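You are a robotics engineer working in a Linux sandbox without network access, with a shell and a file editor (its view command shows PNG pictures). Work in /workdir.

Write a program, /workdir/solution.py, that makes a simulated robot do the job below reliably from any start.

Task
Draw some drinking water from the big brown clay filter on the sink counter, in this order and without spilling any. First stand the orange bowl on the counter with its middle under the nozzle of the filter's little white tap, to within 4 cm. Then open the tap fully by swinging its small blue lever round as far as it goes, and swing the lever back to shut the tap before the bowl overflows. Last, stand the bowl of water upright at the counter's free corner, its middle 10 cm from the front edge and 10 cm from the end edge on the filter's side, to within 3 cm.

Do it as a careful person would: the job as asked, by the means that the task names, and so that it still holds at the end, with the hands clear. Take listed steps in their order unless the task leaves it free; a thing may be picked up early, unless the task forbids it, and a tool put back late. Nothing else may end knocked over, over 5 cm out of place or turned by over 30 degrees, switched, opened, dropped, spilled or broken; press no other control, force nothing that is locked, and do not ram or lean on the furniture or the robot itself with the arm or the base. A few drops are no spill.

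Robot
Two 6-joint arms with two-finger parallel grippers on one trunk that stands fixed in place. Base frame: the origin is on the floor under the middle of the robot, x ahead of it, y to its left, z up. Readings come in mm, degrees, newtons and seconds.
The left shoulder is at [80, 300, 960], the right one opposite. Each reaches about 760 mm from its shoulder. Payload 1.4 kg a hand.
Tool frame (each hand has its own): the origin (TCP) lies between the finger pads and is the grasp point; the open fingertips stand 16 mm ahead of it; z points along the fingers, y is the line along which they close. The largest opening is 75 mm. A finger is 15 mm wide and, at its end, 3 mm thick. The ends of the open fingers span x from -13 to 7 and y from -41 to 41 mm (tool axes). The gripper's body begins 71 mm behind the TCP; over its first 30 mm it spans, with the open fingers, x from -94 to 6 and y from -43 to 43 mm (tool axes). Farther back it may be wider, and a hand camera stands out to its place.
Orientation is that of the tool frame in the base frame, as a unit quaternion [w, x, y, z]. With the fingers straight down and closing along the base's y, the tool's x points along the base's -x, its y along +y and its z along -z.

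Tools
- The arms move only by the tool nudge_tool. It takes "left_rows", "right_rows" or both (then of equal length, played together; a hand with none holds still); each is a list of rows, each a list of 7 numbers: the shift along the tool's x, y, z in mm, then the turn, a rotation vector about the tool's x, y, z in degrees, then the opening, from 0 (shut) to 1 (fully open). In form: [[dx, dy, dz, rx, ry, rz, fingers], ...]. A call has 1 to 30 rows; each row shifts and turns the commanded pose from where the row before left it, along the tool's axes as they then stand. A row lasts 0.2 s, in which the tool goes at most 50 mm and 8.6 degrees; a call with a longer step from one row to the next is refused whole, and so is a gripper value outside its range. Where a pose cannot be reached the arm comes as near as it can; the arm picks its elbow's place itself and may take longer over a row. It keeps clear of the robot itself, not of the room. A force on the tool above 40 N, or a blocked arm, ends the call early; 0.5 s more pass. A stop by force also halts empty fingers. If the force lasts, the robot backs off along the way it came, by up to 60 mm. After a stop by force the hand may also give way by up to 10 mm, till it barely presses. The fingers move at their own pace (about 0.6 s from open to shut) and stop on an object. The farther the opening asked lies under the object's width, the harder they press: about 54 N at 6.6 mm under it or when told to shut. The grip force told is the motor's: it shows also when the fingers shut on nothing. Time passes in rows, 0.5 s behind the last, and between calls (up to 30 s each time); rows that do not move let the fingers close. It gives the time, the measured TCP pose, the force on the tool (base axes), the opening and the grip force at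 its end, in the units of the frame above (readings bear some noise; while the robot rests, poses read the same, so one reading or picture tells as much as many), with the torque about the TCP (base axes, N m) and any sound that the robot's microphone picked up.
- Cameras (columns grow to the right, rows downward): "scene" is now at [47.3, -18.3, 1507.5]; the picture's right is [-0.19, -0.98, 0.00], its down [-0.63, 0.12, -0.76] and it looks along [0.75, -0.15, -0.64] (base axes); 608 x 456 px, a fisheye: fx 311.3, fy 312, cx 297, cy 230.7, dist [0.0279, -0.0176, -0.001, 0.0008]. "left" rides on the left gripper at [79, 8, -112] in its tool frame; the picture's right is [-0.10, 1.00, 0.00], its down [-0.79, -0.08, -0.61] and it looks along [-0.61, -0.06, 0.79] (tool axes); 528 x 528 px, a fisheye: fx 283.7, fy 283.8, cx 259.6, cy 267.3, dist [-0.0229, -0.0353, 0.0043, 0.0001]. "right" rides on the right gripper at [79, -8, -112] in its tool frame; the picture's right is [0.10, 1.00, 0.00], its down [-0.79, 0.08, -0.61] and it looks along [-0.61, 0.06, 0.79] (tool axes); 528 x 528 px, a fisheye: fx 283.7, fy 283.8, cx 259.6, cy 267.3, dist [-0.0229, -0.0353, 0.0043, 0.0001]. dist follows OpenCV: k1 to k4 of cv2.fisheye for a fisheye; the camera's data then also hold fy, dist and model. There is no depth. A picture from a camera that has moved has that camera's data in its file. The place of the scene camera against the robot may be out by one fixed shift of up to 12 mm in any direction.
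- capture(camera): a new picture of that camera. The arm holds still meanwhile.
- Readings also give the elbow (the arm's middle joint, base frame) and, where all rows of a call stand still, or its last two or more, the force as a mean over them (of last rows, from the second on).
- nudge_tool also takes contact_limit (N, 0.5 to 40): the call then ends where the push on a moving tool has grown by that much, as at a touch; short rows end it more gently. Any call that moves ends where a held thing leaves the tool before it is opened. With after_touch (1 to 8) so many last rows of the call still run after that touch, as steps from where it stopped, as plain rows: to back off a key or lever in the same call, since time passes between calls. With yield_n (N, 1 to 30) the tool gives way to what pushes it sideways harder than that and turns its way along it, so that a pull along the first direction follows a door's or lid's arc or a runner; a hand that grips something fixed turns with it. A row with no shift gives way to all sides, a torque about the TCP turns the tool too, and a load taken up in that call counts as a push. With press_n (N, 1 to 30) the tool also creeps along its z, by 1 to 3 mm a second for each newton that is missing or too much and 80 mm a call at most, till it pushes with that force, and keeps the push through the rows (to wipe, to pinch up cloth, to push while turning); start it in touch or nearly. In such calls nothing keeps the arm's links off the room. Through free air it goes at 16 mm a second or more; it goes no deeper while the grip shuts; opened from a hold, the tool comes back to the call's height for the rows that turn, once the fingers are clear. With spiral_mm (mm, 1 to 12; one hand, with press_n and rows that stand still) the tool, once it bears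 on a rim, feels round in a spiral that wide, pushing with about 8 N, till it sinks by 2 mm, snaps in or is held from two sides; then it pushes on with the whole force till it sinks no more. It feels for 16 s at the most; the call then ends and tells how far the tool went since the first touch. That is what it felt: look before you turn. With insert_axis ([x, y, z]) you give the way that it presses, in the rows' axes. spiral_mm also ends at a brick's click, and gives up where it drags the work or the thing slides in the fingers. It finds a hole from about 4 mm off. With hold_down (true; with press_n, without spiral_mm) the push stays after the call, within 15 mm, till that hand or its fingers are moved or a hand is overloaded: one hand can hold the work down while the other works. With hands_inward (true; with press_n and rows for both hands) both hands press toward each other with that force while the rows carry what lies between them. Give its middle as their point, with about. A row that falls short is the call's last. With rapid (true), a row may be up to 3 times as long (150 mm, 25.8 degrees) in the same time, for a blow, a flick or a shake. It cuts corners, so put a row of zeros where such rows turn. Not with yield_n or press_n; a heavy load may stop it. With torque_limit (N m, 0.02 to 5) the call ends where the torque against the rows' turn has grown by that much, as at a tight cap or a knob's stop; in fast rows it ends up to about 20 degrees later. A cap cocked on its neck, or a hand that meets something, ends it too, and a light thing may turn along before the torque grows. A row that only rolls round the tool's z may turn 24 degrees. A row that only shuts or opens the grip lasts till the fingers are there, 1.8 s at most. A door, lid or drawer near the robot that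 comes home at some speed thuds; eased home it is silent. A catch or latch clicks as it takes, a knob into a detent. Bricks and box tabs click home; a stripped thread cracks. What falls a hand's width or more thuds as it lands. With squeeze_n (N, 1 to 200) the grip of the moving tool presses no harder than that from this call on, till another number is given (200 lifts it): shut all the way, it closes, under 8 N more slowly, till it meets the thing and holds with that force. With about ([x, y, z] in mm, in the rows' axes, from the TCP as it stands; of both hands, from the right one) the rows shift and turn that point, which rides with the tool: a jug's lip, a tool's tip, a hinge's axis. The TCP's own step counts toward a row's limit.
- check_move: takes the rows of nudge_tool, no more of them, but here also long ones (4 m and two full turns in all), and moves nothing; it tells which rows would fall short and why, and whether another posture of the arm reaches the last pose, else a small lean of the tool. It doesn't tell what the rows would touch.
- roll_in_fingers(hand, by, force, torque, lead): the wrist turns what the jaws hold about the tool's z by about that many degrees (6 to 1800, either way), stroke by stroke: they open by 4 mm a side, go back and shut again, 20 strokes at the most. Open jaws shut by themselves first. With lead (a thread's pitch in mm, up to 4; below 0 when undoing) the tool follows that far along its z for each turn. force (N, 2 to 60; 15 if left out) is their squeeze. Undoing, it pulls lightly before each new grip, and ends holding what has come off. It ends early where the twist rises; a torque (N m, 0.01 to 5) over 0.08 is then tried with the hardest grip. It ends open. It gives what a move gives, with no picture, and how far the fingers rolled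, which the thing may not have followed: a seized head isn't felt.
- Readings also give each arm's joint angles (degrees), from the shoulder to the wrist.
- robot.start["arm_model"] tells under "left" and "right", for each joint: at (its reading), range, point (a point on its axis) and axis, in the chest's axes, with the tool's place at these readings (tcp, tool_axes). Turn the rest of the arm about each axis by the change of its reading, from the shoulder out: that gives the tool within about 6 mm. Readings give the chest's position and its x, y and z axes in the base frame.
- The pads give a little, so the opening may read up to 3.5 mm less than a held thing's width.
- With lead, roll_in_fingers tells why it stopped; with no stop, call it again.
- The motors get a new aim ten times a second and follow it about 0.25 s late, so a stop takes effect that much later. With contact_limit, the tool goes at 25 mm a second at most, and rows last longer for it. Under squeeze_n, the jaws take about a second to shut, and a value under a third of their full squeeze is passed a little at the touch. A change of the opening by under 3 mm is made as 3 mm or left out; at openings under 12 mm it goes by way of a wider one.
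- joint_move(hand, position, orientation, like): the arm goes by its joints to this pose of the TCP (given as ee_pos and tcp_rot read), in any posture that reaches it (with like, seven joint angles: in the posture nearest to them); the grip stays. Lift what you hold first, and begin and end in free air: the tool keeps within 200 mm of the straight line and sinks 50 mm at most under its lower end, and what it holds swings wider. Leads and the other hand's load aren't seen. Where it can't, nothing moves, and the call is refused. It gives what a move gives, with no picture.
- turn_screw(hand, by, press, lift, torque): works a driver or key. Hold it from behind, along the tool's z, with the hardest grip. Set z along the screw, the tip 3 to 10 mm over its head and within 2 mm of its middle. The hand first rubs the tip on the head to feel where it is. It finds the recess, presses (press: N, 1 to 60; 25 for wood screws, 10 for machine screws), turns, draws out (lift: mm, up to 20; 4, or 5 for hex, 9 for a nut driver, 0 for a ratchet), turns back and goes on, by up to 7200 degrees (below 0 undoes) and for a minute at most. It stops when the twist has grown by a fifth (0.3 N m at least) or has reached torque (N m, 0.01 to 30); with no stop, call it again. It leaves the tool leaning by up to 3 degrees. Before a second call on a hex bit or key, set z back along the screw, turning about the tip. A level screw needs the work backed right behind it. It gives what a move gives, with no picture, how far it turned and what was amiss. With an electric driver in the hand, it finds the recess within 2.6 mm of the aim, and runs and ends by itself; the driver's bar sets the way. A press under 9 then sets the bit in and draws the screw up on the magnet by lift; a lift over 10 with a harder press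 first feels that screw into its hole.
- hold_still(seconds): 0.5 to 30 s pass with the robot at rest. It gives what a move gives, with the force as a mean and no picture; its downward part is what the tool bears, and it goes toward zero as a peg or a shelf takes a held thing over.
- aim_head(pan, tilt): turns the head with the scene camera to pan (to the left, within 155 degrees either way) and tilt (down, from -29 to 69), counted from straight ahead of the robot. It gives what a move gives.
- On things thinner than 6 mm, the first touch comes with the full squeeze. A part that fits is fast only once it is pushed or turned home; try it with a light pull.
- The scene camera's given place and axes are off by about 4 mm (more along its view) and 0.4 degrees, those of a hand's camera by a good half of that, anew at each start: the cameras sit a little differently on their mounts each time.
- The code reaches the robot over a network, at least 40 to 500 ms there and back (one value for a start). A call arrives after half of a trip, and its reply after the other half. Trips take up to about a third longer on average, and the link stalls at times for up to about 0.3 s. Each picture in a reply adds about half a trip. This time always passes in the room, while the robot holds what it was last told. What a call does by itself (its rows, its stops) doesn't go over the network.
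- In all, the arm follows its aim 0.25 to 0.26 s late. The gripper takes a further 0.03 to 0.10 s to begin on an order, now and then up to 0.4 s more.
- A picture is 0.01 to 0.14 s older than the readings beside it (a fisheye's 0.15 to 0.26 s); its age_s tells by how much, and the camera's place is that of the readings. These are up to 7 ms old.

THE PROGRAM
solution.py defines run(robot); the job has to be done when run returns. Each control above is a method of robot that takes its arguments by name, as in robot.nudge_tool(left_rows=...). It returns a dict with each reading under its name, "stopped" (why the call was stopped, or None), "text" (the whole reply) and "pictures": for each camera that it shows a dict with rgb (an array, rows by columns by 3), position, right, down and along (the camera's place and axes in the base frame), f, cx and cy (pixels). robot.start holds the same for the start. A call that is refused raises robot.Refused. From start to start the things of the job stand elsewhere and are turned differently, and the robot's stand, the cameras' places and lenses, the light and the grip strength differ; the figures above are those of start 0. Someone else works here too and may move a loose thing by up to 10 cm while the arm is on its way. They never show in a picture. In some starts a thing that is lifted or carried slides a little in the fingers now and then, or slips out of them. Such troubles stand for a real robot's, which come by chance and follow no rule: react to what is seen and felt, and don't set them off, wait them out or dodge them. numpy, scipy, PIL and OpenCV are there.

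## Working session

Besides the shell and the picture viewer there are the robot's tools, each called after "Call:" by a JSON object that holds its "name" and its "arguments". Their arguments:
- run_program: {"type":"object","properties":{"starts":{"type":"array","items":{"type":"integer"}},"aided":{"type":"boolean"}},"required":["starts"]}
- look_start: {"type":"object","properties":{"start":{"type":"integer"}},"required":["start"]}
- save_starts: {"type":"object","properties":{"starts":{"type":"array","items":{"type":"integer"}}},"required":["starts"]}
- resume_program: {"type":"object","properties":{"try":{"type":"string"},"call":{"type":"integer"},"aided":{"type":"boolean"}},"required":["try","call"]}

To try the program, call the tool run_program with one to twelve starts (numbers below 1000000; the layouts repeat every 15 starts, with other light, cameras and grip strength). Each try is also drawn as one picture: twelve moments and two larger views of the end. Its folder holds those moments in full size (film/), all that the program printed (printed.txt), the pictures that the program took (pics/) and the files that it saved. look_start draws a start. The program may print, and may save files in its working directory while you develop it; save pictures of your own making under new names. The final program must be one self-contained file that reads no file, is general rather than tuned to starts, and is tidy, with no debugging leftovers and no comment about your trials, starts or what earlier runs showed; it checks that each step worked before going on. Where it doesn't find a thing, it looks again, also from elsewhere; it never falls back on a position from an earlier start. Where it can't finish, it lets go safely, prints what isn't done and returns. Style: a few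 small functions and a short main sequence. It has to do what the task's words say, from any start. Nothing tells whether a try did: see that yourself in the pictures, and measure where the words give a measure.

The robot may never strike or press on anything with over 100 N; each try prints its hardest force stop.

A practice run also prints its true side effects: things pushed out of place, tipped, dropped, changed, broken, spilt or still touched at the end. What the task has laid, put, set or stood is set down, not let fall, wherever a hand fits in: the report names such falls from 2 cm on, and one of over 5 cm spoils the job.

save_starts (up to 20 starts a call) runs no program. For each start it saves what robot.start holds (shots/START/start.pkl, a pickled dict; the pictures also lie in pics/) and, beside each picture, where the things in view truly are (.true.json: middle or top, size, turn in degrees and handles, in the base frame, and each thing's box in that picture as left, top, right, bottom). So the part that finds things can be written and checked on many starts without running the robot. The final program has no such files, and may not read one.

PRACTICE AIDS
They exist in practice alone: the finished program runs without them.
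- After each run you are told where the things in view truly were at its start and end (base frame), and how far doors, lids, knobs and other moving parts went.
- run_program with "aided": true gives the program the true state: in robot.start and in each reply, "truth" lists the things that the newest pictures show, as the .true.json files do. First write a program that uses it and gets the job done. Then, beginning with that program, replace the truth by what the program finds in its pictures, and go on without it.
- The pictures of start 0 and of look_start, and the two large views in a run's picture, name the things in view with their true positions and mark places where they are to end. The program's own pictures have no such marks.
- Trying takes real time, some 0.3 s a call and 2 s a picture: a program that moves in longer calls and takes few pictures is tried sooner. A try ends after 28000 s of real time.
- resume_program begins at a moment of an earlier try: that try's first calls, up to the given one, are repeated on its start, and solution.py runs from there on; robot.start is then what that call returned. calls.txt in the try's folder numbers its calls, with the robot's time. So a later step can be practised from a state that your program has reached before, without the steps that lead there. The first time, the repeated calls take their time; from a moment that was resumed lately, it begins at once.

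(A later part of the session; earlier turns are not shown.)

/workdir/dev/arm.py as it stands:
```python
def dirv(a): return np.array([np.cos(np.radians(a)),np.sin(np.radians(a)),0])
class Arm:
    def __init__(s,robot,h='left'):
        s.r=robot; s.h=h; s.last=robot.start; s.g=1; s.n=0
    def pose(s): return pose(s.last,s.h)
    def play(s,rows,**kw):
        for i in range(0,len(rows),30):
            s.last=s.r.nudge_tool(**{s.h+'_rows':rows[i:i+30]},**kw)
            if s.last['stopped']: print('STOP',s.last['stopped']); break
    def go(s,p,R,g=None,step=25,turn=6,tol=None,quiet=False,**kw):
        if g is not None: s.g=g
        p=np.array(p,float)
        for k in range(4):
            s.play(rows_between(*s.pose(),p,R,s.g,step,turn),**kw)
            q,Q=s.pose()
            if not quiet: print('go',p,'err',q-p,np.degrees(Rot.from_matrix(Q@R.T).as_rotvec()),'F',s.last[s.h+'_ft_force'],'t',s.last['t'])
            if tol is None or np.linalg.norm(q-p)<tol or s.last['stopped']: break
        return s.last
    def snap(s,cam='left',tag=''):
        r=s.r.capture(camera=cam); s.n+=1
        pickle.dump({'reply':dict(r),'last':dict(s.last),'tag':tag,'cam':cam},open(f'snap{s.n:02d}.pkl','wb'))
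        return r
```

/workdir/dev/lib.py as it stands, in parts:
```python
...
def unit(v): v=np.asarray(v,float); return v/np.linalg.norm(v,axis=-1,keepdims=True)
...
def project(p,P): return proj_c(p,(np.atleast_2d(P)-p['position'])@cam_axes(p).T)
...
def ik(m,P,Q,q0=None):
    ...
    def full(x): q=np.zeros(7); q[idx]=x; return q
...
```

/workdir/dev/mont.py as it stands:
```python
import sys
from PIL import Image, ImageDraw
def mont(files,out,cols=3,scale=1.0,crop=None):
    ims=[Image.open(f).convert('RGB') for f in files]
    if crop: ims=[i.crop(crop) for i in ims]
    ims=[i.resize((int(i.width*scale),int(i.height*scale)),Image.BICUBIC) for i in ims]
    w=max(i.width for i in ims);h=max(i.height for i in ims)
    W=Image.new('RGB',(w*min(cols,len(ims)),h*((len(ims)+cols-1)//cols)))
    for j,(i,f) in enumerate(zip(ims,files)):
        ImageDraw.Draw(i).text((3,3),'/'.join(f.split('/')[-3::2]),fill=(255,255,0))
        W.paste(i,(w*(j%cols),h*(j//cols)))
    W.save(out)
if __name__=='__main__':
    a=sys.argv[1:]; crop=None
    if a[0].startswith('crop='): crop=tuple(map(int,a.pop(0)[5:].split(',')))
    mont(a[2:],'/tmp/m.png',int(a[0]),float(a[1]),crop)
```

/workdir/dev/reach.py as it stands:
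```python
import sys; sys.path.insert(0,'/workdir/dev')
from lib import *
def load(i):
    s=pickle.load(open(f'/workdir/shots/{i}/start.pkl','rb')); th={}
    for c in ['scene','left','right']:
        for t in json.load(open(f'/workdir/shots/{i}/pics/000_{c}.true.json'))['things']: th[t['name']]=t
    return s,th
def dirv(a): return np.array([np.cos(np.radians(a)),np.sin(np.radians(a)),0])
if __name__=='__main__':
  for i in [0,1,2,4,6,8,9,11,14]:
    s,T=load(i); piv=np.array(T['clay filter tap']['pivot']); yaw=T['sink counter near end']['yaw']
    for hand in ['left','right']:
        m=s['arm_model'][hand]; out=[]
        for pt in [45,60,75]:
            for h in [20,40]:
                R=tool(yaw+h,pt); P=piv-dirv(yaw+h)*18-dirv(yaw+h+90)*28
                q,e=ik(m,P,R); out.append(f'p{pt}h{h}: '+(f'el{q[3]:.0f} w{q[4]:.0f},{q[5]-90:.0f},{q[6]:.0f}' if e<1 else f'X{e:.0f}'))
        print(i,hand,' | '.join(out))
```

```bash
cd /workdir; cat runs/005_start9/printed.txt | head -12| cut -c1-150; ls runs/005_start11/pics/*.png; python3 dev/mont.py 4 0.85 $(ls runs/005_start11/pics/*_left.png | tail -n +2 | head -8) $(ls runs/005_start9/pics/*_left.png | tail -n +2 | head -4)
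```

```text
go [400.2 300.8 985.6] err [ 0.5  0.  -4.8] [0.1 0.3 0.1] F [-2.5, 0.1, -2.6] t 1.4
go [ 380.  300. 1060.] err [-1.8  0.1  4.1] [ 0.1  0.3 -0.2] F [2.3, 0.0, 2.9] t 3.5
go [ 607.   52. 1028.] err [-58.3  69.   23.9] [-2.1 -8.   7.3] F [-7.4, 2.9, -2.8] t 7.6
go [ 607.   52. 1028.] err [-3.5  0.4 -7.1] [ 0.3  1.2 -0.1] F [3.9, -1.3, 0.4] t 9.1
go [570.6  68.5 988. ] err [ -0.4  -1.9 -14.7] [ 0.9  2.  -0.5] F [9.6, -4.8, 3.5] t 10.1
go [525.   89.2 918. ] err [ 0.7 -2.5 -0.3] [-0.  -0.1 -0.1] F [8.3, -4.3, 1.0] t 11.3
go [ 525.    89.2 1048. ] err [-3.7  3.   4.5] [-0.5 -1.1  0. ] F [-7.5, 2.6, -4.7] t 13.2
go [ 516.3 -100.3 1079.2] err [-1.5  0.2  7.3] [-0.4  0.1 -0.3] F [-1.1, 2.6, 0.7] t 15.3
go [ 552.5 -117.2 1057.8] err [-1.9 -0.3 -1.3] [0.1 0.1 0.3] F [-7.2, 7.7, -1.0] t 16.5
go [ 552.5 -117.2 1057.8] err [0.5 0.7 0.5] [ 0.1 -0.1 -0.1] F [-6.9, 4.8, -1.2] t 17.3
go [ 548.9 -148.6 1052.4] err [2.2 2.6 2.7] [-0.3 -0.3 -0.1] F [-7.4, 9.1, -1.2] t 18.3
go [ 548.9 -148.6 1052.4] err [ 1.   0.1 -1.3] [-0.  -0.1 -0.1] F [0.7, 0.3, 1.2] t 19.1
runs/005_start11/pics/000_left.png
runs/005_start11/pics/000_right.png
runs/005_start11/pics/000_scene.png
runs/005_start11/pics/005_scene.png
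runs/005_start11/pics/007_left.png
runs/005_start11/pics/009_left.png
runs/005_start11/pics/012_left.png
runs/005_start11/pics/014_left.png
runs/005_start11/pics/018_left.png
runs/005_start11/pics/020_left.png
runs/005_start11/pics/024_left.png
runs/005_start11/pics/027_left.png
runs/005_start11/pics/030_left.png
runs/005_start11/pics/032_left.png
runs/005_start11/pics/033_scene.png
```

View /tmp/m.png

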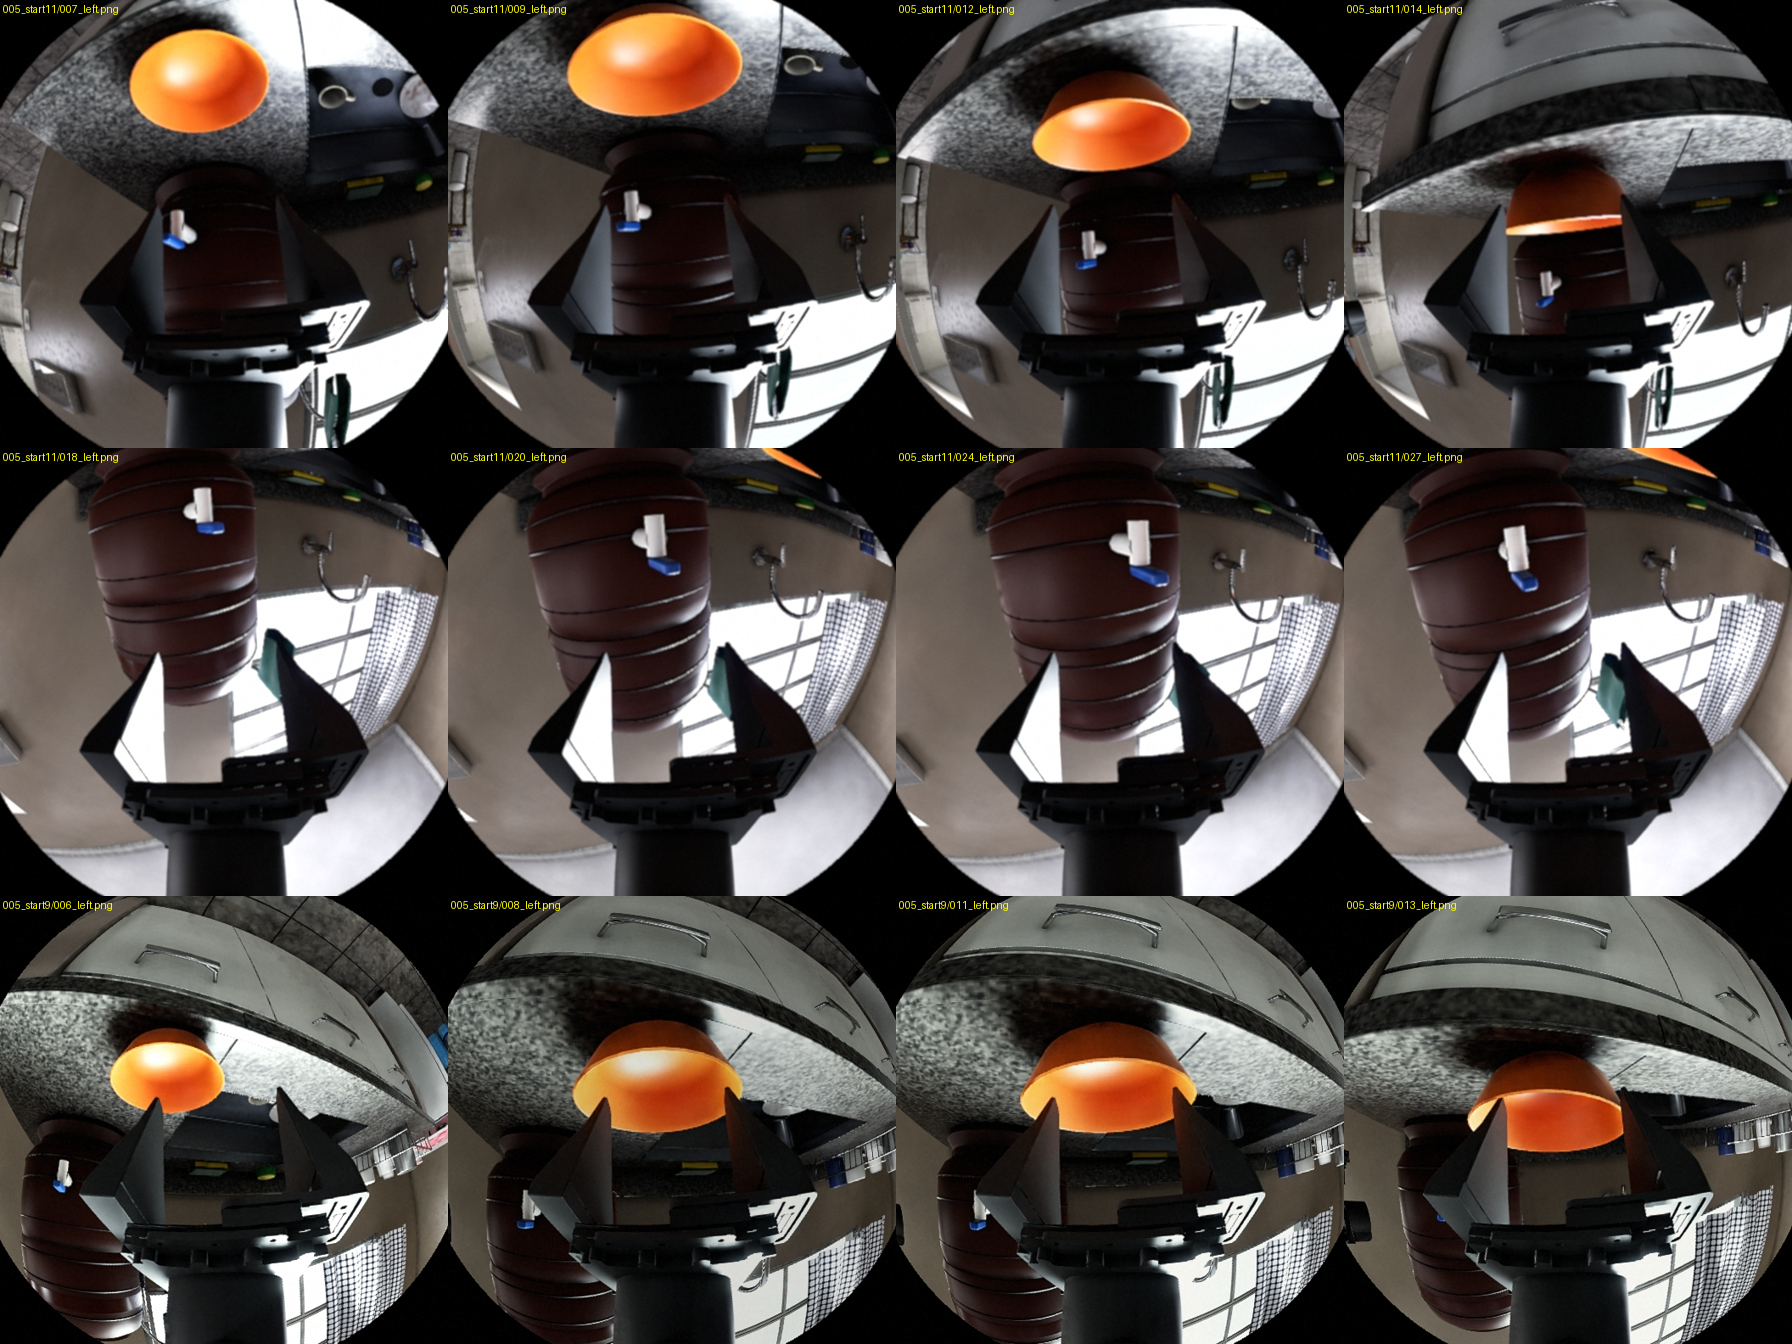

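```bash
cd /workdir; cat runs/005_start9/calls.txt | head -20 | tr '\n' ';'; echo; cat > /tmp/c.py <<'E'
import sys,glob; sys.path.insert(0,'/workdir/dev')
from lib import *
for d in ['005_start11','005_start9']:
  for f in sorted(glob.glob(f'/workdir/runs/{d}/snap*.pkl')):
    S=pickle.load(open(f,'rb')); p=S['reply']['pictures'][S['cam']]
    T={t['name']:t for t in S['reply']['truth']}
    out=[]
    for n in ['bowl','clay filter tap']:
        if n in T: out+= [n,T[n]['centre'],project(p,T[n]['centre'])[0],T[n].get('box')]
    print(f[-10:],S['cam'],p['position'],np.round(p['along'],2).tolist(),*out)
E
python3 /tmp/c.py; head -8 runs/005_start11/printed.txt
```

```text
1 1.4 s nudge_tool;2 3.5 s nudge_tool;3 4.8 s aim_head;4 4.8 s capture;5 7.6 s nudge_tool;6 7.7 s capture;7 9.1 s nudge_tool;8 9.1 s capture;9 10.1 s nudge_tool;10 10.1 s capture;11 11.3 s nudge_tool;12 11.4 s capture;13 13.2 s nudge_tool;14 15.3 s nudge_tool;15 15.3 s capture;16 16.5 s nudge_tool;17 17.3 s nudge_tool;18 17.4 s capture;19 18.3 s nudge_tool;20 19.1 s nudge_tool;
snap01.pkl scene [  41.3    7.6 1495. ] [0.67, 0.06, -0.74] bowl [564.0, 171.0, 898.0] [251.7 231.3] None clay filter tap [685.0, 85.0, 1026.0] [288.7 164.6] None
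snap02.pkl left [ 435.1  217.2 1088.2] [0.85, -0.25, -0.47] bowl [564.0, 171.0, 898.0] [241.7 137.9] None clay filter tap [685.0, 85.0, 1026.0] [206.7 344.3] None
snap03.pkl left [ 435.5  213.1 1053. ] [0.95, -0.3, -0.09] bowl [564.0, 171.0, 898.0] [243.5  55.5] None clay filter tap [685.0, 85.0, 1026.0] [212.6 267.3] None
snap04.pkl left [ 395.   223.3 1009.8] [0.94, -0.3, -0.15] bowl [564.0, 171.0, 898.0] [254.7 150.9] None clay filter tap [685.0, 85.0, 1026.0] [225.5 326.5] None
snap05.pkl left [349.4 236.2 941.8] [0.94, -0.31, -0.13] bowl [564.0, 171.0, 898.0] [264.7 250. ] None clay filter tap [685.0, 85.0, 1026.0] [237.4 370.5] None
snap06.pkl left [ 475.7   14.7 1013. ] [0.78, 0.22, 0.59] bowl [564.0, 171.0, 898.0] [430.8 -25.7] None clay filter tap [685.0, 85.0, 1026.0] [255.4 107.2] None
snap07.pkl left [513.6  24.8 982.7] [0.78, 0.23, 0.59] bowl [564.0, 171.0, 898.0] [477.7   1.8] None clay filter tap [685.0, 85.0, 1026.0] [261.1 155.7] None
snap08.pkl left [533.9   1.9 977.9] [0.79, 0.22, 0.58] bowl [564.0, 171.0, 898.0] [518.6  33.3] None clay filter tap [685.0, 85.0, 1026.0] [311.3 166. ] None
snap09.pkl left [512.9  57.8 976.6] [0.78, 0.22, 0.58] bowl [564.0, 171.0, 898.0] [450.1 -18.3] None clay filter tap [685.0, 85.0, 1026.0] [215.3 176.2] None
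snap10.pkl left [511.9  59.6 976. ] [0.79, 0.22, 0.58] bowl [564.0, 171.0, 898.0] [447.3 -19.9] None clay filter tap [685.0, 85.0, 1026.0] [214.1 177.1] None
snap11.pkl left [512.   59.7 976. ] [0.79, 0.22, 0.58] bowl [564.0, 171.0, 898.0] [447.3 -20. ] None clay filter tap [685.0, 85.0, 1026.0] [213.7 177.2] None
snap12.pkl scene [  41.3    7.6 1495. ] [0.67, 0.06, -0.74] bowl [564.0, 171.0, 898.0] [251.7 231.3] None clay filter tap [685.0, 85.0, 1026.0] [288.7 164.6] None
snap01.pkl scene [  41.4    7.6 1495.1] [0.67, 0.06, -0.74] bowl [607.0, 52.0, 898.0] [298.7 222.5] None clay filter tap [615.0, -141.0, 1026.0] [379.7 188.3] None
snap02.pkl left [ 429.2  164.9 1103.1] [0.89, -0.33, -0.33] bowl [607.0, 52.0, 898.0] [206.5 144.8] None clay filter tap [615.0, -141.0, 1026.0] [ 78.6 295.8] None
snap03.pkl left [ 484.6  113.9 1047.6] [0.87, -0.46, -0.14] bowl [607.0, 52.0, 898.0] [251.5  76.8] None clay filter tap [615.0, -141.0, 1026.0] [ 90.5 291.1] None
snap04.pkl left [ 452.1  129.3 1000.6] [0.87, -0.46, -0.17] bowl [607.0, 52.0, 898.0] [259.4 163.7] None clay filter tap [615.0, -141.0, 1026.0] [112.3 343.7] None
snap05.pkl left [406.9 149.3 939.8] [0.88, -0.46, -0.13] bowl [595.0, 41.0, 901.0] [248.7 254.7] None clay filter tap [615.0, -141.0, 1026.0] [138.4 378.9] None
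snap06.pkl left [ 414.9  -45.4 1010.8] [0.71, -0.4, 0.58] bowl [590.0, 44.0, 898.0] [482.8   2. ] None clay filter tap [615.0, -141.0, 1026.0] [261.  110.8] None
snap07.pkl left [453.8 -61.6 982.9] [0.71, -0.4, 0.58] bowl [590.0, 44.0, 898.0] [524.5  33.7] None clay filter tap [615.0, -141.0, 1026.0] [260.5 157. ] None
snap08.pkl left [448.8 -94.8 976.3] [0.71, -0.4, 0.58] bowl [590.0, 44.0, 898.0] [554.   68.9] None clay filter tap [615.0, -141.0, 1026.0] [313.1 169. ] None
snap09.pkl left [474.2 -39.4 976.8] [0.71, -0.4, 0.58] bowl [590.0, 44.0, 898.0] [512.3  19.7] None clay filter tap [615.0, -141.0, 1026.0] [216.2 175. ] None
snap10.pkl left [474.4 -39.5 977.1] [0.71, -0.4, 0.58] bowl [590.0, 44.0, 898.0] [512.5  19.7] None clay filter tap [615.0, -141.0, 1026.0] [216.  174.4] None
snap11.pkl left [474.2 -39.8 977.2] [0.71, -0.4, 0.58] bowl [590.0, 44.0, 898.0] [512.8  19.9] None clay filter tap [615.0, -141.0, 1026.0] [216.5 174.1] None
snap12.pkl scene [  41.4    7.6 1495.1] [0.67, 0.06, -0.74] bowl [590.0, 44.0, 898.0] [301.2 227.4] None clay filter tap [615.0, -141.0, 1026.0] [379.7 188.3] None
go [393.5 299.6 989.7] err [-1.  -0.8 -5.5] [ 0.1  1.  -0. ] F [-0.5, 0.7, -2.9] t 1.5
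go [ 380.  300. 1060.] err [ 0.3 -0.5  5.6] [-0.1 -0.8 -0.1] F [0.7, 0.8, 0.8] t 3.8
go [ 564.  171. 1028.] err [-15.7  12.6   1.1] [ 0.2 -0.9  1.7] F [1.3, 0.1, 0.5] t 8.4
go [ 564.  171. 1028.] err [ 4.2 -0.8  2.3] [-0.7 -1.4  0.1] F [4.9, -0.8, 2.3] t 10.3
go [525.2 180.9 988. ] err [-1.2  0.9 -3.8] [ 0.1  1.2 -0.1] F [5.3, -1.4, 1.4] t 12.1
go [476.8 193.3 918. ] err [0.9 0.2 0.3] [ 0.3  0.3 -0.5] F [5.3, -0.9, 0.2] t 13.9
go [ 476.8  193.3 1048. ] err [-3.1 -0.5 -3.9] [ 0.1 -0.2 -0.3] F [-0.6, 0.8, -3.2] t 16.2
go [ 586.3   44.  1079.2] err [-1.6  1.5  9.9] [-0.1 -0.4 -0.1] F [-6.9, 5.7, -2.3] t 19.1
```

View /workdir/runs/005_start9/film.png

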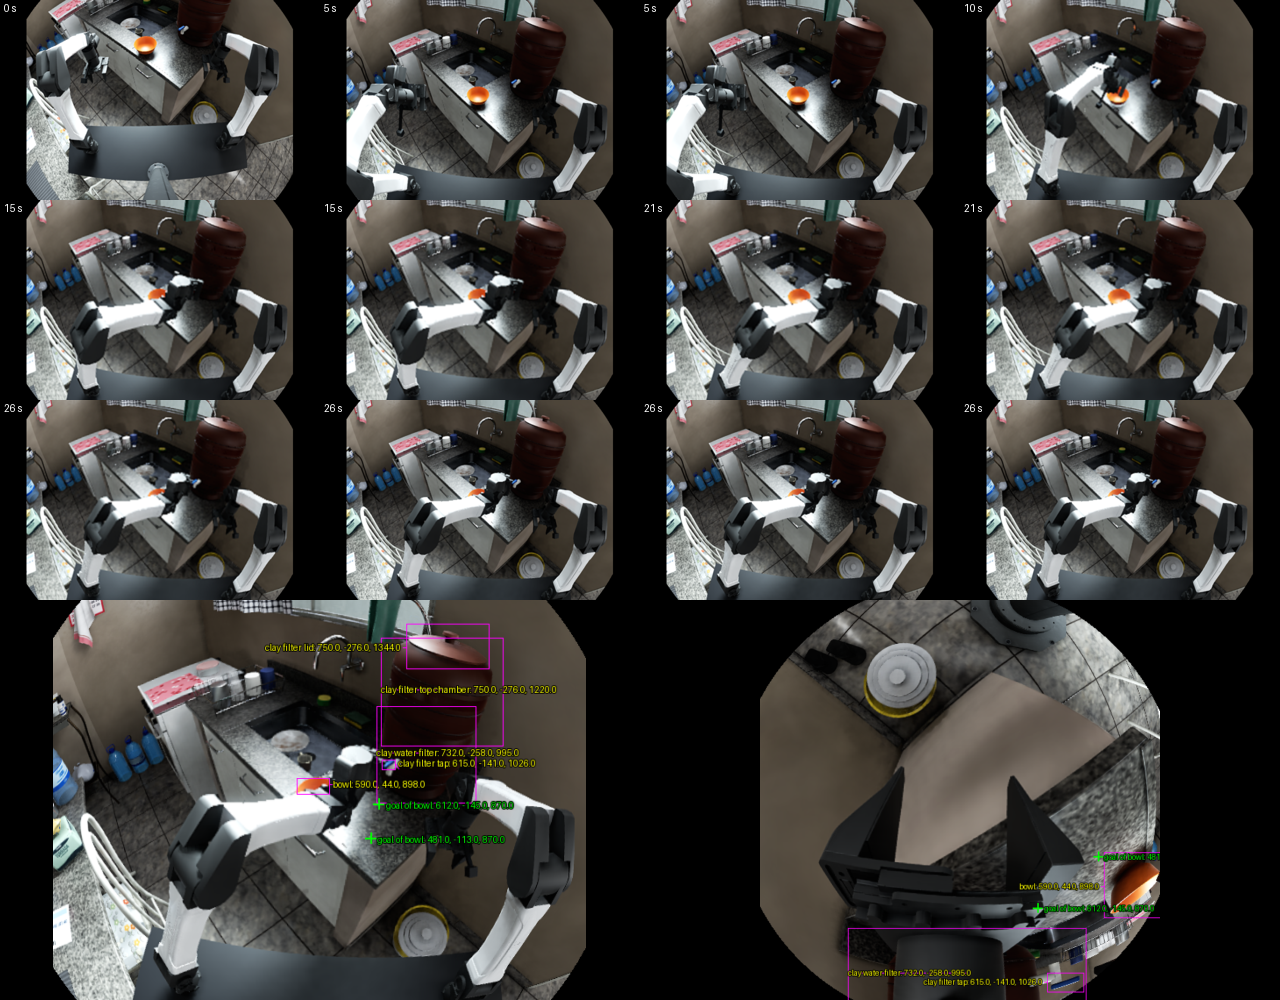

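```bash
cd /workdir; python3 - <<'E'
from PIL import Image
fs=[('runs/005_start11/pics/014_left.png',(160,160,360,310)),('runs/005_start11/pics/012_left.png',(150,65,350,215)),('runs/005_start9/pics/013_left.png',(140,160,340,310)),('runs/005_start9/pics/008_left.png',(145,135,345,285)),('runs/003_start2/pics/012_left.png',(328,0,528,150)),('runs/005_start11/pics/007_left.png',(135,20,335,170))]
W=Image.new('RGB',(1800,900))
for j,(f,c) in enumerate(fs): W.paste(Image.open(f).crop(c).resize((600,450),Image.BICUBIC),(600*(j%3),450*(j//3)))
W.save('/tmp/m.png')
E
```

```text
(no output)
```

View /tmp/m.png

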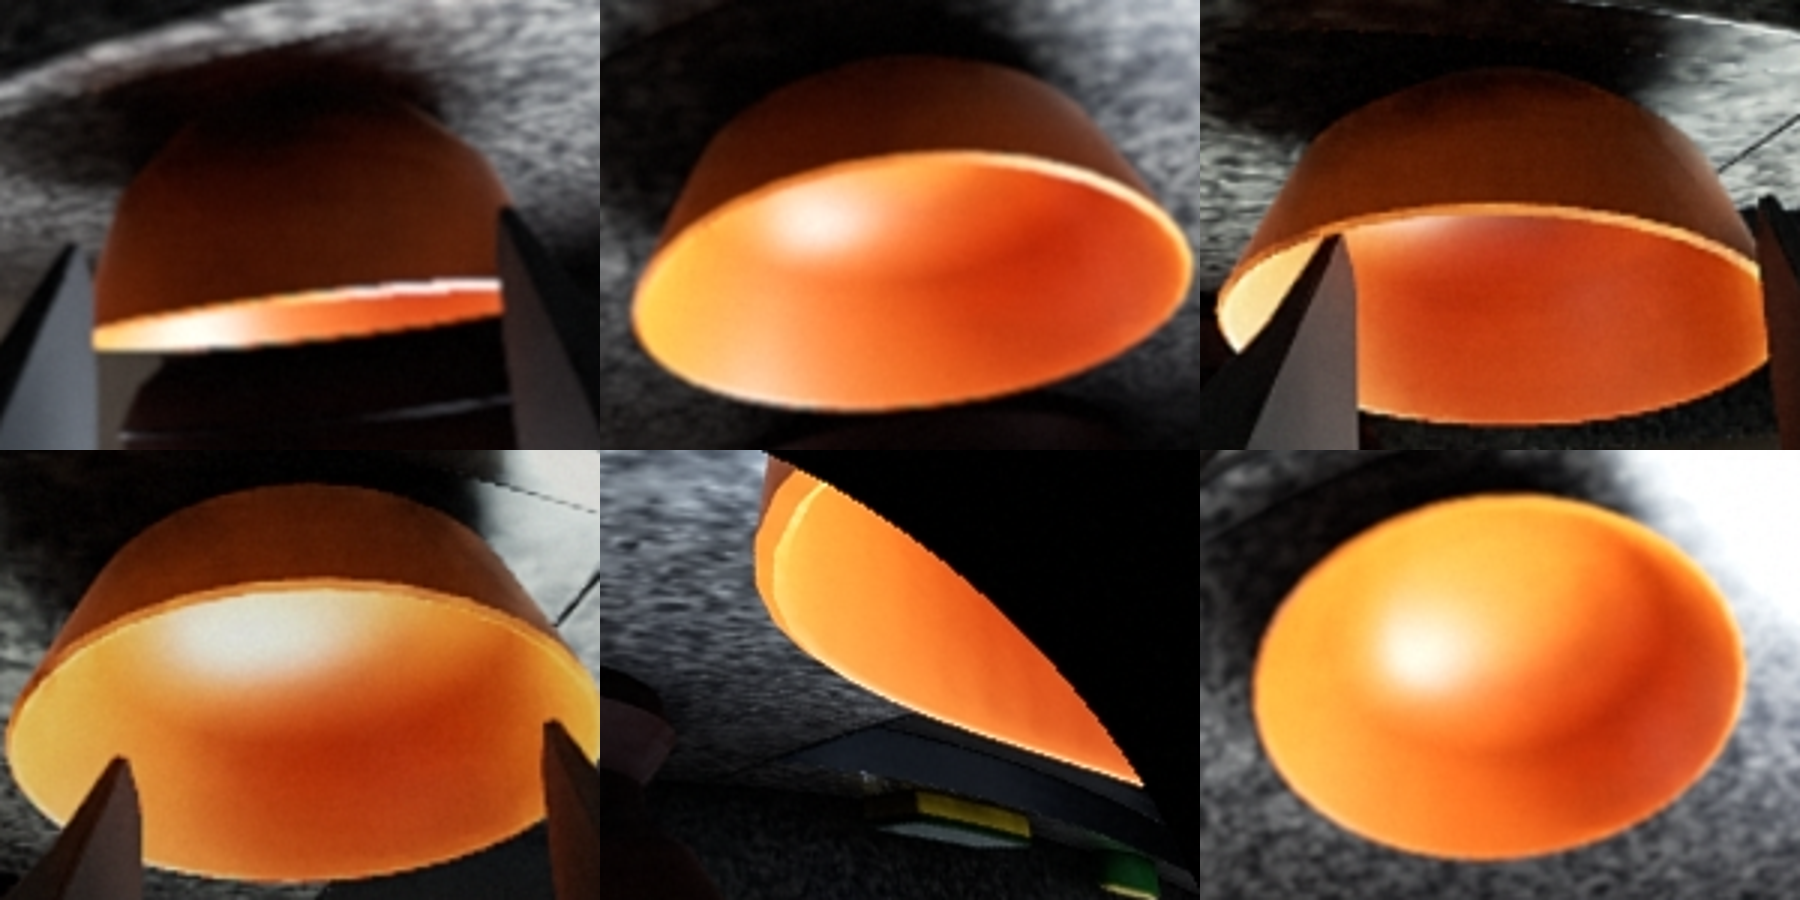

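```bash
cd /workdir; cat > dev/tapfit.py <<'E'
import sys,glob; sys.path.insert(0,'/workdir/dev')
from lib import *
from PIL import Image
def loadpic(f):
    p=json.load(open(f[:-4]+'.json')); p={k:(np.array(v) if isinstance(v,list) else v) for k,v in p.items()}; p['rgb']=np.array(Image.open(f).convert('RGB')); return p
ANG=np.arange(0,360,15); DIRS=np.c_[np.cos(np.radians(ANG)),np.sin(np.radians(ANG))]
def tap_masks(p,guess):
    im=p['rgb'].astype(np.float32); UP=3
    x,y=np.round(guess).astype(int); x0,y0=max(x-110,0),max(y-120,0)
    c=cv2.resize(im[y0:y+110,x0:x+110],None,fx=UP,fy=UP,interpolation=cv2.INTER_LINEAR)
    r,g,b=c[...,0],c[...,1],c[...,2]
    blue=((b-r>0.35*b)&(b-r>14)).astype(np.uint8)
    n,lab,st,cen=cv2.connectedComponentsWithStats(cv2.morphologyEx(blue,cv2.MORPH_OPEN,np.ones((5,5))))
    k=1+np.argmax(st[1:,4]/(1+(np.linalg.norm(cen[1:]/UP+[x0,y0]-guess,axis=1)/60)**2)); blue=lab==k
    lo=c.min(2); near=cv2.dilate(blue.astype(np.uint8),np.ones((45,45)))>0
    lev=np.percentile(lo[near&~blue],93)
    white=cv2.morphologyEx(((lo>0.5*lev)&~blue).astype(np.uint8),cv2.MORPH_OPEN,np.ones((13,13)))
    n,lab=cv2.connectedComponents(white); k=np.bincount(lab[near],minlength=n)[1:].argmax()+1; white=lab==k
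    f=lambda m:(np.argwhere(m)[:,::-1]+.5)/UP-.5+[x0,y0]
    return f(blue),f(white)
ring=np.c_[np.cos(np.linspace(0,2*np.pi,32,endpoint=False)),np.sin(np.linspace(0,2*np.pi,32,endpoint=False))]
sph=unit(np.array([[i,j,k] for i in(-1,0,1) for j in(-1,0,1) for k in(-1,0,1) if i or j or k],float))
def model(d,th=0):
    t,L,w,hh,rho,rc,zb,rp,zp,Lp=d
    cor=np.array([[a,b,z] for a in(-t+rho,L-rho) for b in(-w+rho,w-rho) for z in(-hh+rho,hh-rho)])
    lev=(cor[:,None]+rho*sph).reshape(-1,3)@Rot.from_euler('z',th,degrees=True).as_matrix().T
    wh=np.r_[np.c_[rc*ring,np.full(32,zb)],np.c_[rc*ring,np.full(32,-hh)],np.c_[np.full(32,-Lp),rp*ring+[0,zp]]]
    return lev,wh
if __name__=='__main__':
    V=[]
    for f in ['009','012','014','017']: V.append((f'/workdir/runs/003_start2/pics/{f}_left.png',[554.,-10,1026],-45,0))
    for k,(d,piv,yaw) in enumerate([('005_start11',[699.,85,1026],0),('005_start9',[625.,-151,1026],-45)]):
        for f in sorted(glob.glob(f'/workdir/runs/{d}/pics/*_left.png'))[5:9]: V.append((f,piv,yaw,k+1))
    D=[];vis=[]
    for f,piv,yaw,k in V:
        p=loadpic(f); b,w=tap_masks(p,project(p,piv)[0]); D.append((p,np.array(piv),Rot.from_euler('z',yaw+180,degrees=True).as_matrix(),(b@DIRS.T).max(0),(w@DIRS.T).max(0),b,w))
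    def pts(x,i):
        p,piv,Q=D[i][:3]; e=x[10+6*i:16+6*i]; c=p['position']
        return [project(p,(m@Q.T+piv-piv)@Rot.from_rotvec(np.radians(e[3:])).as_matrix().T+piv+e[:3]) for m in model(x[:10])]
    def res(x):
        o=[]
        for i in range(len(D)):
            a,b=pts(x,i); o+=[(a@DIRS.T).max(0)-D[i][3],(b@DIRS.T).max(0)-D[i][4],x[10+6*i:16+6*i]/[15,15,15,5,5,5]]
            if i and V[i][3]==V[i-1][3] and V[i][3]: o.append((x[10+6*i:16+6*i]-x[4+6*i:10+6*i])/[3,3,3,1,1,1])
        o.append([(x[1]-x[0]-28)*3])
        return np.concatenate(o)
    x0=np.r_[6,34,6,5,2,8,-47,10,-23,40,np.zeros(6*len(D))]
    s=least_squares(res,x0,loss='soft_l1',f_scale=1,max_nfev=40)
    print('t,L,w,hh,rho,rc,zb,rp,zp,Lp',s.x[:10],np.std(s.fun))
    W=Image.new('RGB',(1800,900))
    for i in range(len(D)):
        print(V[i][0][-32:],s.x[10+6*i:16+6*i], 'cam',np.linalg.norm(D[i][0]['position']-D[i][1]).round())
        c=np.round(np.r_[D[i][5],D[i][6]].mean(0)).astype(int)-[50,75]; im=cv2.resize(D[i][0]['rgb'][c[1]:c[1]+150,c[0]:c[0]+100],None,fx=3,fy=3)
        for m,col in zip(pts(s.x,i),[(255,255,0),(255,0,0)]): cv2.polylines(im,[cv2.convexHull(((m-c+.5)*3-.5).round().astype(np.int32))],True,col,1)
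        W.paste(Image.fromarray(im),(300*(i%6),450*(i//6)))
    W.save('/tmp/m.png')
E
time python3 dev/tapfit.py
```

```text
t,L,w,hh,rho,rc,zb,rp,zp,Lp [  7.9  36.1   7.4   6.2   6.    7.9 -42.9   9.7 -21.8  38.2] 0.8481226936232366
uns/003_start2/pics/009_left.png [ 6.8 -5.3 -4.4  4.3  4.4 -2.7] cam 190.0
uns/003_start2/pics/012_left.png [-1.   6.6 -2.7 -1.6 -1.4 -1.3] cam 201.0
uns/003_start2/pics/014_left.png [-3.5  1.1 -4.1  0.7 -1.7 -2.4] cam 201.0
uns/003_start2/pics/017_left.png [ 1.2  8.   0.7 -2.8  0.7  0. ] cam 198.0
ns/005_start11/pics/018_left.png [  9.6  -3.4 -12.1   2.9   1.   -3.4] cam 234.0
ns/005_start11/pics/020_left.png [ 11.9  -1.1 -11.3   3.    0.9  -2.7] cam 200.0
ns/005_start11/pics/024_left.png [13.  -4.  -9.9  3.4  0.5 -2.5] cam 191.0
ns/005_start11/pics/027_left.png [  9.7   0.5 -12.5   2.3   0.3  -2.1] cam 194.0
uns/005_start9/pics/017_left.png [-10.6 -11.9  36.2  -2.7  -4.8  -1.6] cam 236.0
uns/005_start9/pics/020_left.png [-7.9 -4.9 32.5 -2.9 -5.1 -1.2] cam 198.0
uns/005_start9/pics/026_left.png [-10.3  -8.2  31.2  -2.8  -5.3  -1.2] cam 192.0
uns/005_start9/pics/031_left.png [-10.1  -4.6  33.1  -3.   -5.8  -0.6] cam 194.0
real	0m7.101s
user	0m9.421s
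sys	0m0.289s
```

View /tmp/m.png

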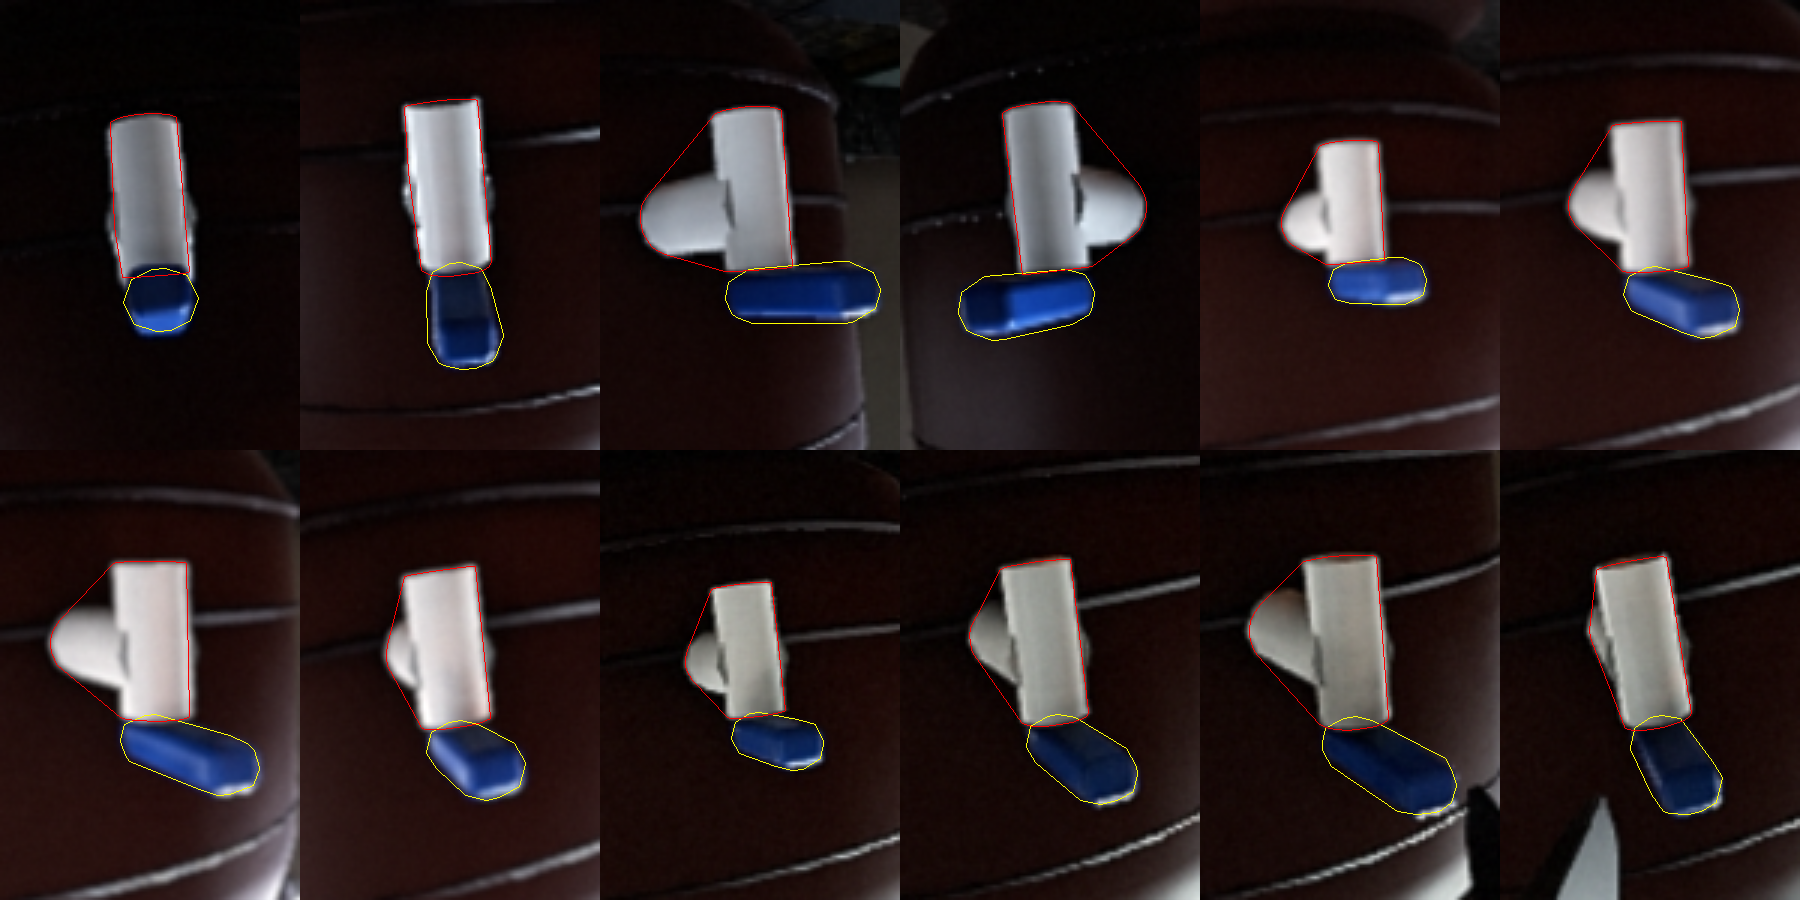

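```bash
cd /workdir; cat >> dev/arm.py <<'E'
UP=np.array([0,0,1.])
def rim_grasp(c,heading,psi=50,sig=20,depth=9,rad=61):
    "c: rim centre; fingers run along heading, on the bowl's left"
    et=dirv(heading); er=dirv(heading+90); s=np.radians(sig); k=np.radians(psi)
    dn=-np.sin(s)*er-np.cos(s)*UP; n=np.cos(s)*er-np.sin(s)*UP
    z=np.cos(k)*dn+np.sin(k)*et
    return np.array(c,float)+rad*er+depth*dn, np.c_[np.cross(n,z),n,z]
E
cat > /tmp/r3.py <<'E'
import sys; sys.path.insert(0,'/workdir/dev')
from reach import *
exec(open('/workdir/dev/arm.py').read())
for i in [9,11,6,1,8]:
    s,T=load(i); piv=np.array(T['clay filter tap']['pivot']); yaw=T['sink counter near end']['yaw']; m=s['arm_model']['left']
    under=piv-dirv(yaw)*18; corner=piv-dirv(yaw)*129-dirv(yaw+90)*75
    for name,c in [('start',np.array(T['bowl']['centre'])),('under',under),('corner',corner)]:
        c=np.r_[c[:2],926+40]; hd=np.degrees(np.arctan2(c[1]-300,c[0]-60))
        for psi in [45,55]:
            out=[]
            for d in [0,15,30,45,60]:
                P,R=rim_grasp(c,hd+d,psi)
                q,e=ik(m,P,R); out.append(f'd{d}: '+(f'el{q[3]:.0f} w{q[4]:.0f},{q[5]-90:.0f},{q[6]:.0f}' if e<1 else f'X{e:.0f}'))
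            print(i,name,f'hd-yaw {hd-yaw:.0f}',psi,' | '.join(out))
for psi in [45,50,55,60]:
    P,R=rim_grasp([0,0,56],0,psi); print(psi,'cam',P+R@[79,8,-112],'tip',P+R@[7,0,16],P+R@[-13,0,16])
E
python3 /tmp/r3.py
```

```text
9 start hd-yaw 21 45 d0: el49 w37,-23,6 | d15: el67 w25,-10,18 | d30: el77 w21,4,31 | d45: el80 w23,18,44 | d60: el76 w31,31,60
9 start hd-yaw 21 55 d0: el72 w13,-21,10 | d15: el84 w5,-6,20 | d30: el90 w4,10,31 | d45: el90 w8,27,43 | d60: el83 w21,42,59
9 under hd-yaw 7 45 d0: X47 | d15: X27 | d30: X13 | d45: X8 | d60: X13
9 under hd-yaw 7 55 d0: X21 | d15: X2 | d30: el40 w25,11,31 | d45: el40 w29,27,43 | d60: X2
9 corner hd-yaw 1 45 d0: el55 w34,-23,5 | d15: el72 w23,-10,18 | d30: el81 w19,4,30 | d45: el84 w21,18,44 | d60: el80 w30,31,60
9 corner hd-yaw 1 55 d0: el77 w11,-21,9 | d15: el88 w4,-6,20 | d30: el94 w2,10,31 | d45: el94 w7,27,43 | d60: el87 w20,42,59
11 start hd-yaw -14 45 d0: el84 w24,-24,4 | d15: el96 w16,-11,17 | d30: el102 w13,3,30 | d45: el105 w15,18,44 | d60: el102 w24,31,60
11 start hd-yaw -14 55 d0: el99 w4,-23,8 | d15: el108 w-2,-7,19 | d30: el113 w-3,10,30 | d45: el113 w2,27,43 | d60: el107 w15,42,60
11 under hd-yaw -19 45 d0: X17 | d15: el28 w43,-9,19 | d30: el49 w32,4,31 | d45: el54 w33,18,44 | d60: el48 w43,31,59
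11 under hd-yaw -19 55 d0: el40 w27,-20,10 | d15: el60 w15,-5,21 | d30: el69 w12,11,31 | d45: el69 w16,27,43 | d60: el59 w30,41,58
11 corner hd-yaw -30 45 d0: el57 w34,-23,5 | d15: el73 w23,-10,18 | d30: el82 w19,4,30 | d45: el85 w21,18,44 | d60: el81 w30,31,60
11 corner hd-yaw -30 55 d0: el78 w11,-21,9 | d15: el89 w4,-6,20 | d30: el95 w2,10,31 | d45: el95 w7,27,43 | d60: el88 w20,42,59
6 start hd-yaw 35 45 d0: el64 w31,-23,5 | d15: el79 w21,-10,18 | d30: el87 w17,3,30 | d45: el89 w19,18,44 | d60: el86 w28,31,60
6 start hd-yaw 35 55 d0: el83 w9,-22,9 | d15: el94 w2,-6,20 | d30: el99 w1,10,31 | d45: el99 w5,27,43 | d60: el93 w18,42,59
6 under hd-yaw 25 45 d0: X21 | d15: el14 w49,-9,19 | d30: el45 w34,4,31 | d45: el50 w34,18,44 | d60: el44 w45,31,59
6 under hd-yaw 25 55 d0: el34 w29,-20,10 | d15: el57 w16,-5,21 | d30: el66 w13,11,31 | d45: el66 w17,27,43 | d60: el56 w31,41,58
6 corner hd-yaw 23 45 d0: el80 w25,-24,4 | d15: el92 w16,-11,17 | d30: el99 w13,3,30 | d45: el102 w16,18,44 | d60: el99 w24,31,60
6 corner hd-yaw 23 55 d0: el96 w5,-23,8 | d15: el106 w-1,-7,19 | d30: el110 w-2,10,30 | d45: el110 w2,27,43 | d60: el104 w15,42,60
1 start hd-yaw 45 45 d0: el106 w19,-26,2 | d15: el115 w12,-13,15 | d30: el121 w10,1,29 | d45: el123 w13,17,43 | d60: el120 w22,32,61
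1 start hd-yaw 45 55 d0: el118 w0,-25,6 | d15: el126 w-5,-10,18 | d30: el131 w-5,8,29 | d45: el131 w1,27,43 | d60: el125 w14,44,62
1 under hd-yaw 27 45 d0: el89 w22,-24,4 | d15: el100 w15,-12,17 | d30: el106 w12,3,29 | d45: el108 w14,17,43 | d60: el105 w23,31,60
1 under hd-yaw 27 55 d0: el103 w3,-23,8 | d15: el112 w-3,-8,19 | d30: el117 w-4,9,30 | d45: el117 w1,27,43 | d60: el111 w14,43,60
1 corner hd-yaw 25 45 d0: el121 w19,-28,-2 | d15: el129 w13,-16,13 | d30: el135 w12,-1,27 | d45: el136 w16,16,42 | d60: el133 w25,33,62
1 corner hd-yaw 25 55 d0: el133 w2,-29,3 | d15: el140 w-2,-13,16 | d30: el144 w-1,7,28 | d45: el144 w5,27,43 | d60: el138 w19,45,64
8 start hd-yaw 30 45 d0: el113 w18,-27,0 | d15: el122 w12,-14,14 | d30: el127 w10,1,28 | d45: el129 w14,17,43 | d60: el126 w23,32,61
8 start hd-yaw 30 55 d0: el125 w0,-27,5 | d15: el133 w-4,-11,17 | d30: el137 w-4,8,29 | d45: el137 w2,27,43 | d60: el131 w15,44,63
8 under hd-yaw 20 45 d0: el80 w25,-24,4 | d15: el92 w17,-11,17 | d30: el99 w13,3,30 | d45: el101 w16,18,44 | d60: el98 w24,31,60
8 under hd-yaw 20 55 d0: el96 w5,-23,8 | d15: el105 w-1,-7,19 | d30: el110 w-2,10,30 | d45: el110 w3,27,43 | d60: el104 w15,42,60
8 corner hd-yaw 15 45 d0: el115 w18,-27,-0 | d15: el124 w12,-15,14 | d30: el129 w11,0,28 | d45: el131 w14,17,43 | d60: el128 w23,32,61
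8 corner hd-yaw 15 55 d0: el127 w1,-27,5 | d15: el135 w-4,-11,17 | d30: el139 w-3,8,29 | d45: el138 w2,27,43 | d60: el133 w16,45,63
45 cam [-135.1   73.4   66.7] tip [ 6.4 52.4 32.3] [20.5 57.2 45.5]
50 cam [-136.6   69.4   55.6] tip [ 7.8 52.6 32.8] [20.6 57.8 47.2]
55 cam [-137.1   65.3   44.4] tip [ 9.1 52.8 33.5] [20.6 58.4 48.9]
60 cam [-136.5   61.2   33.1] tip [10.4 53.1 34.3] [20.4 59.  50.6]
```

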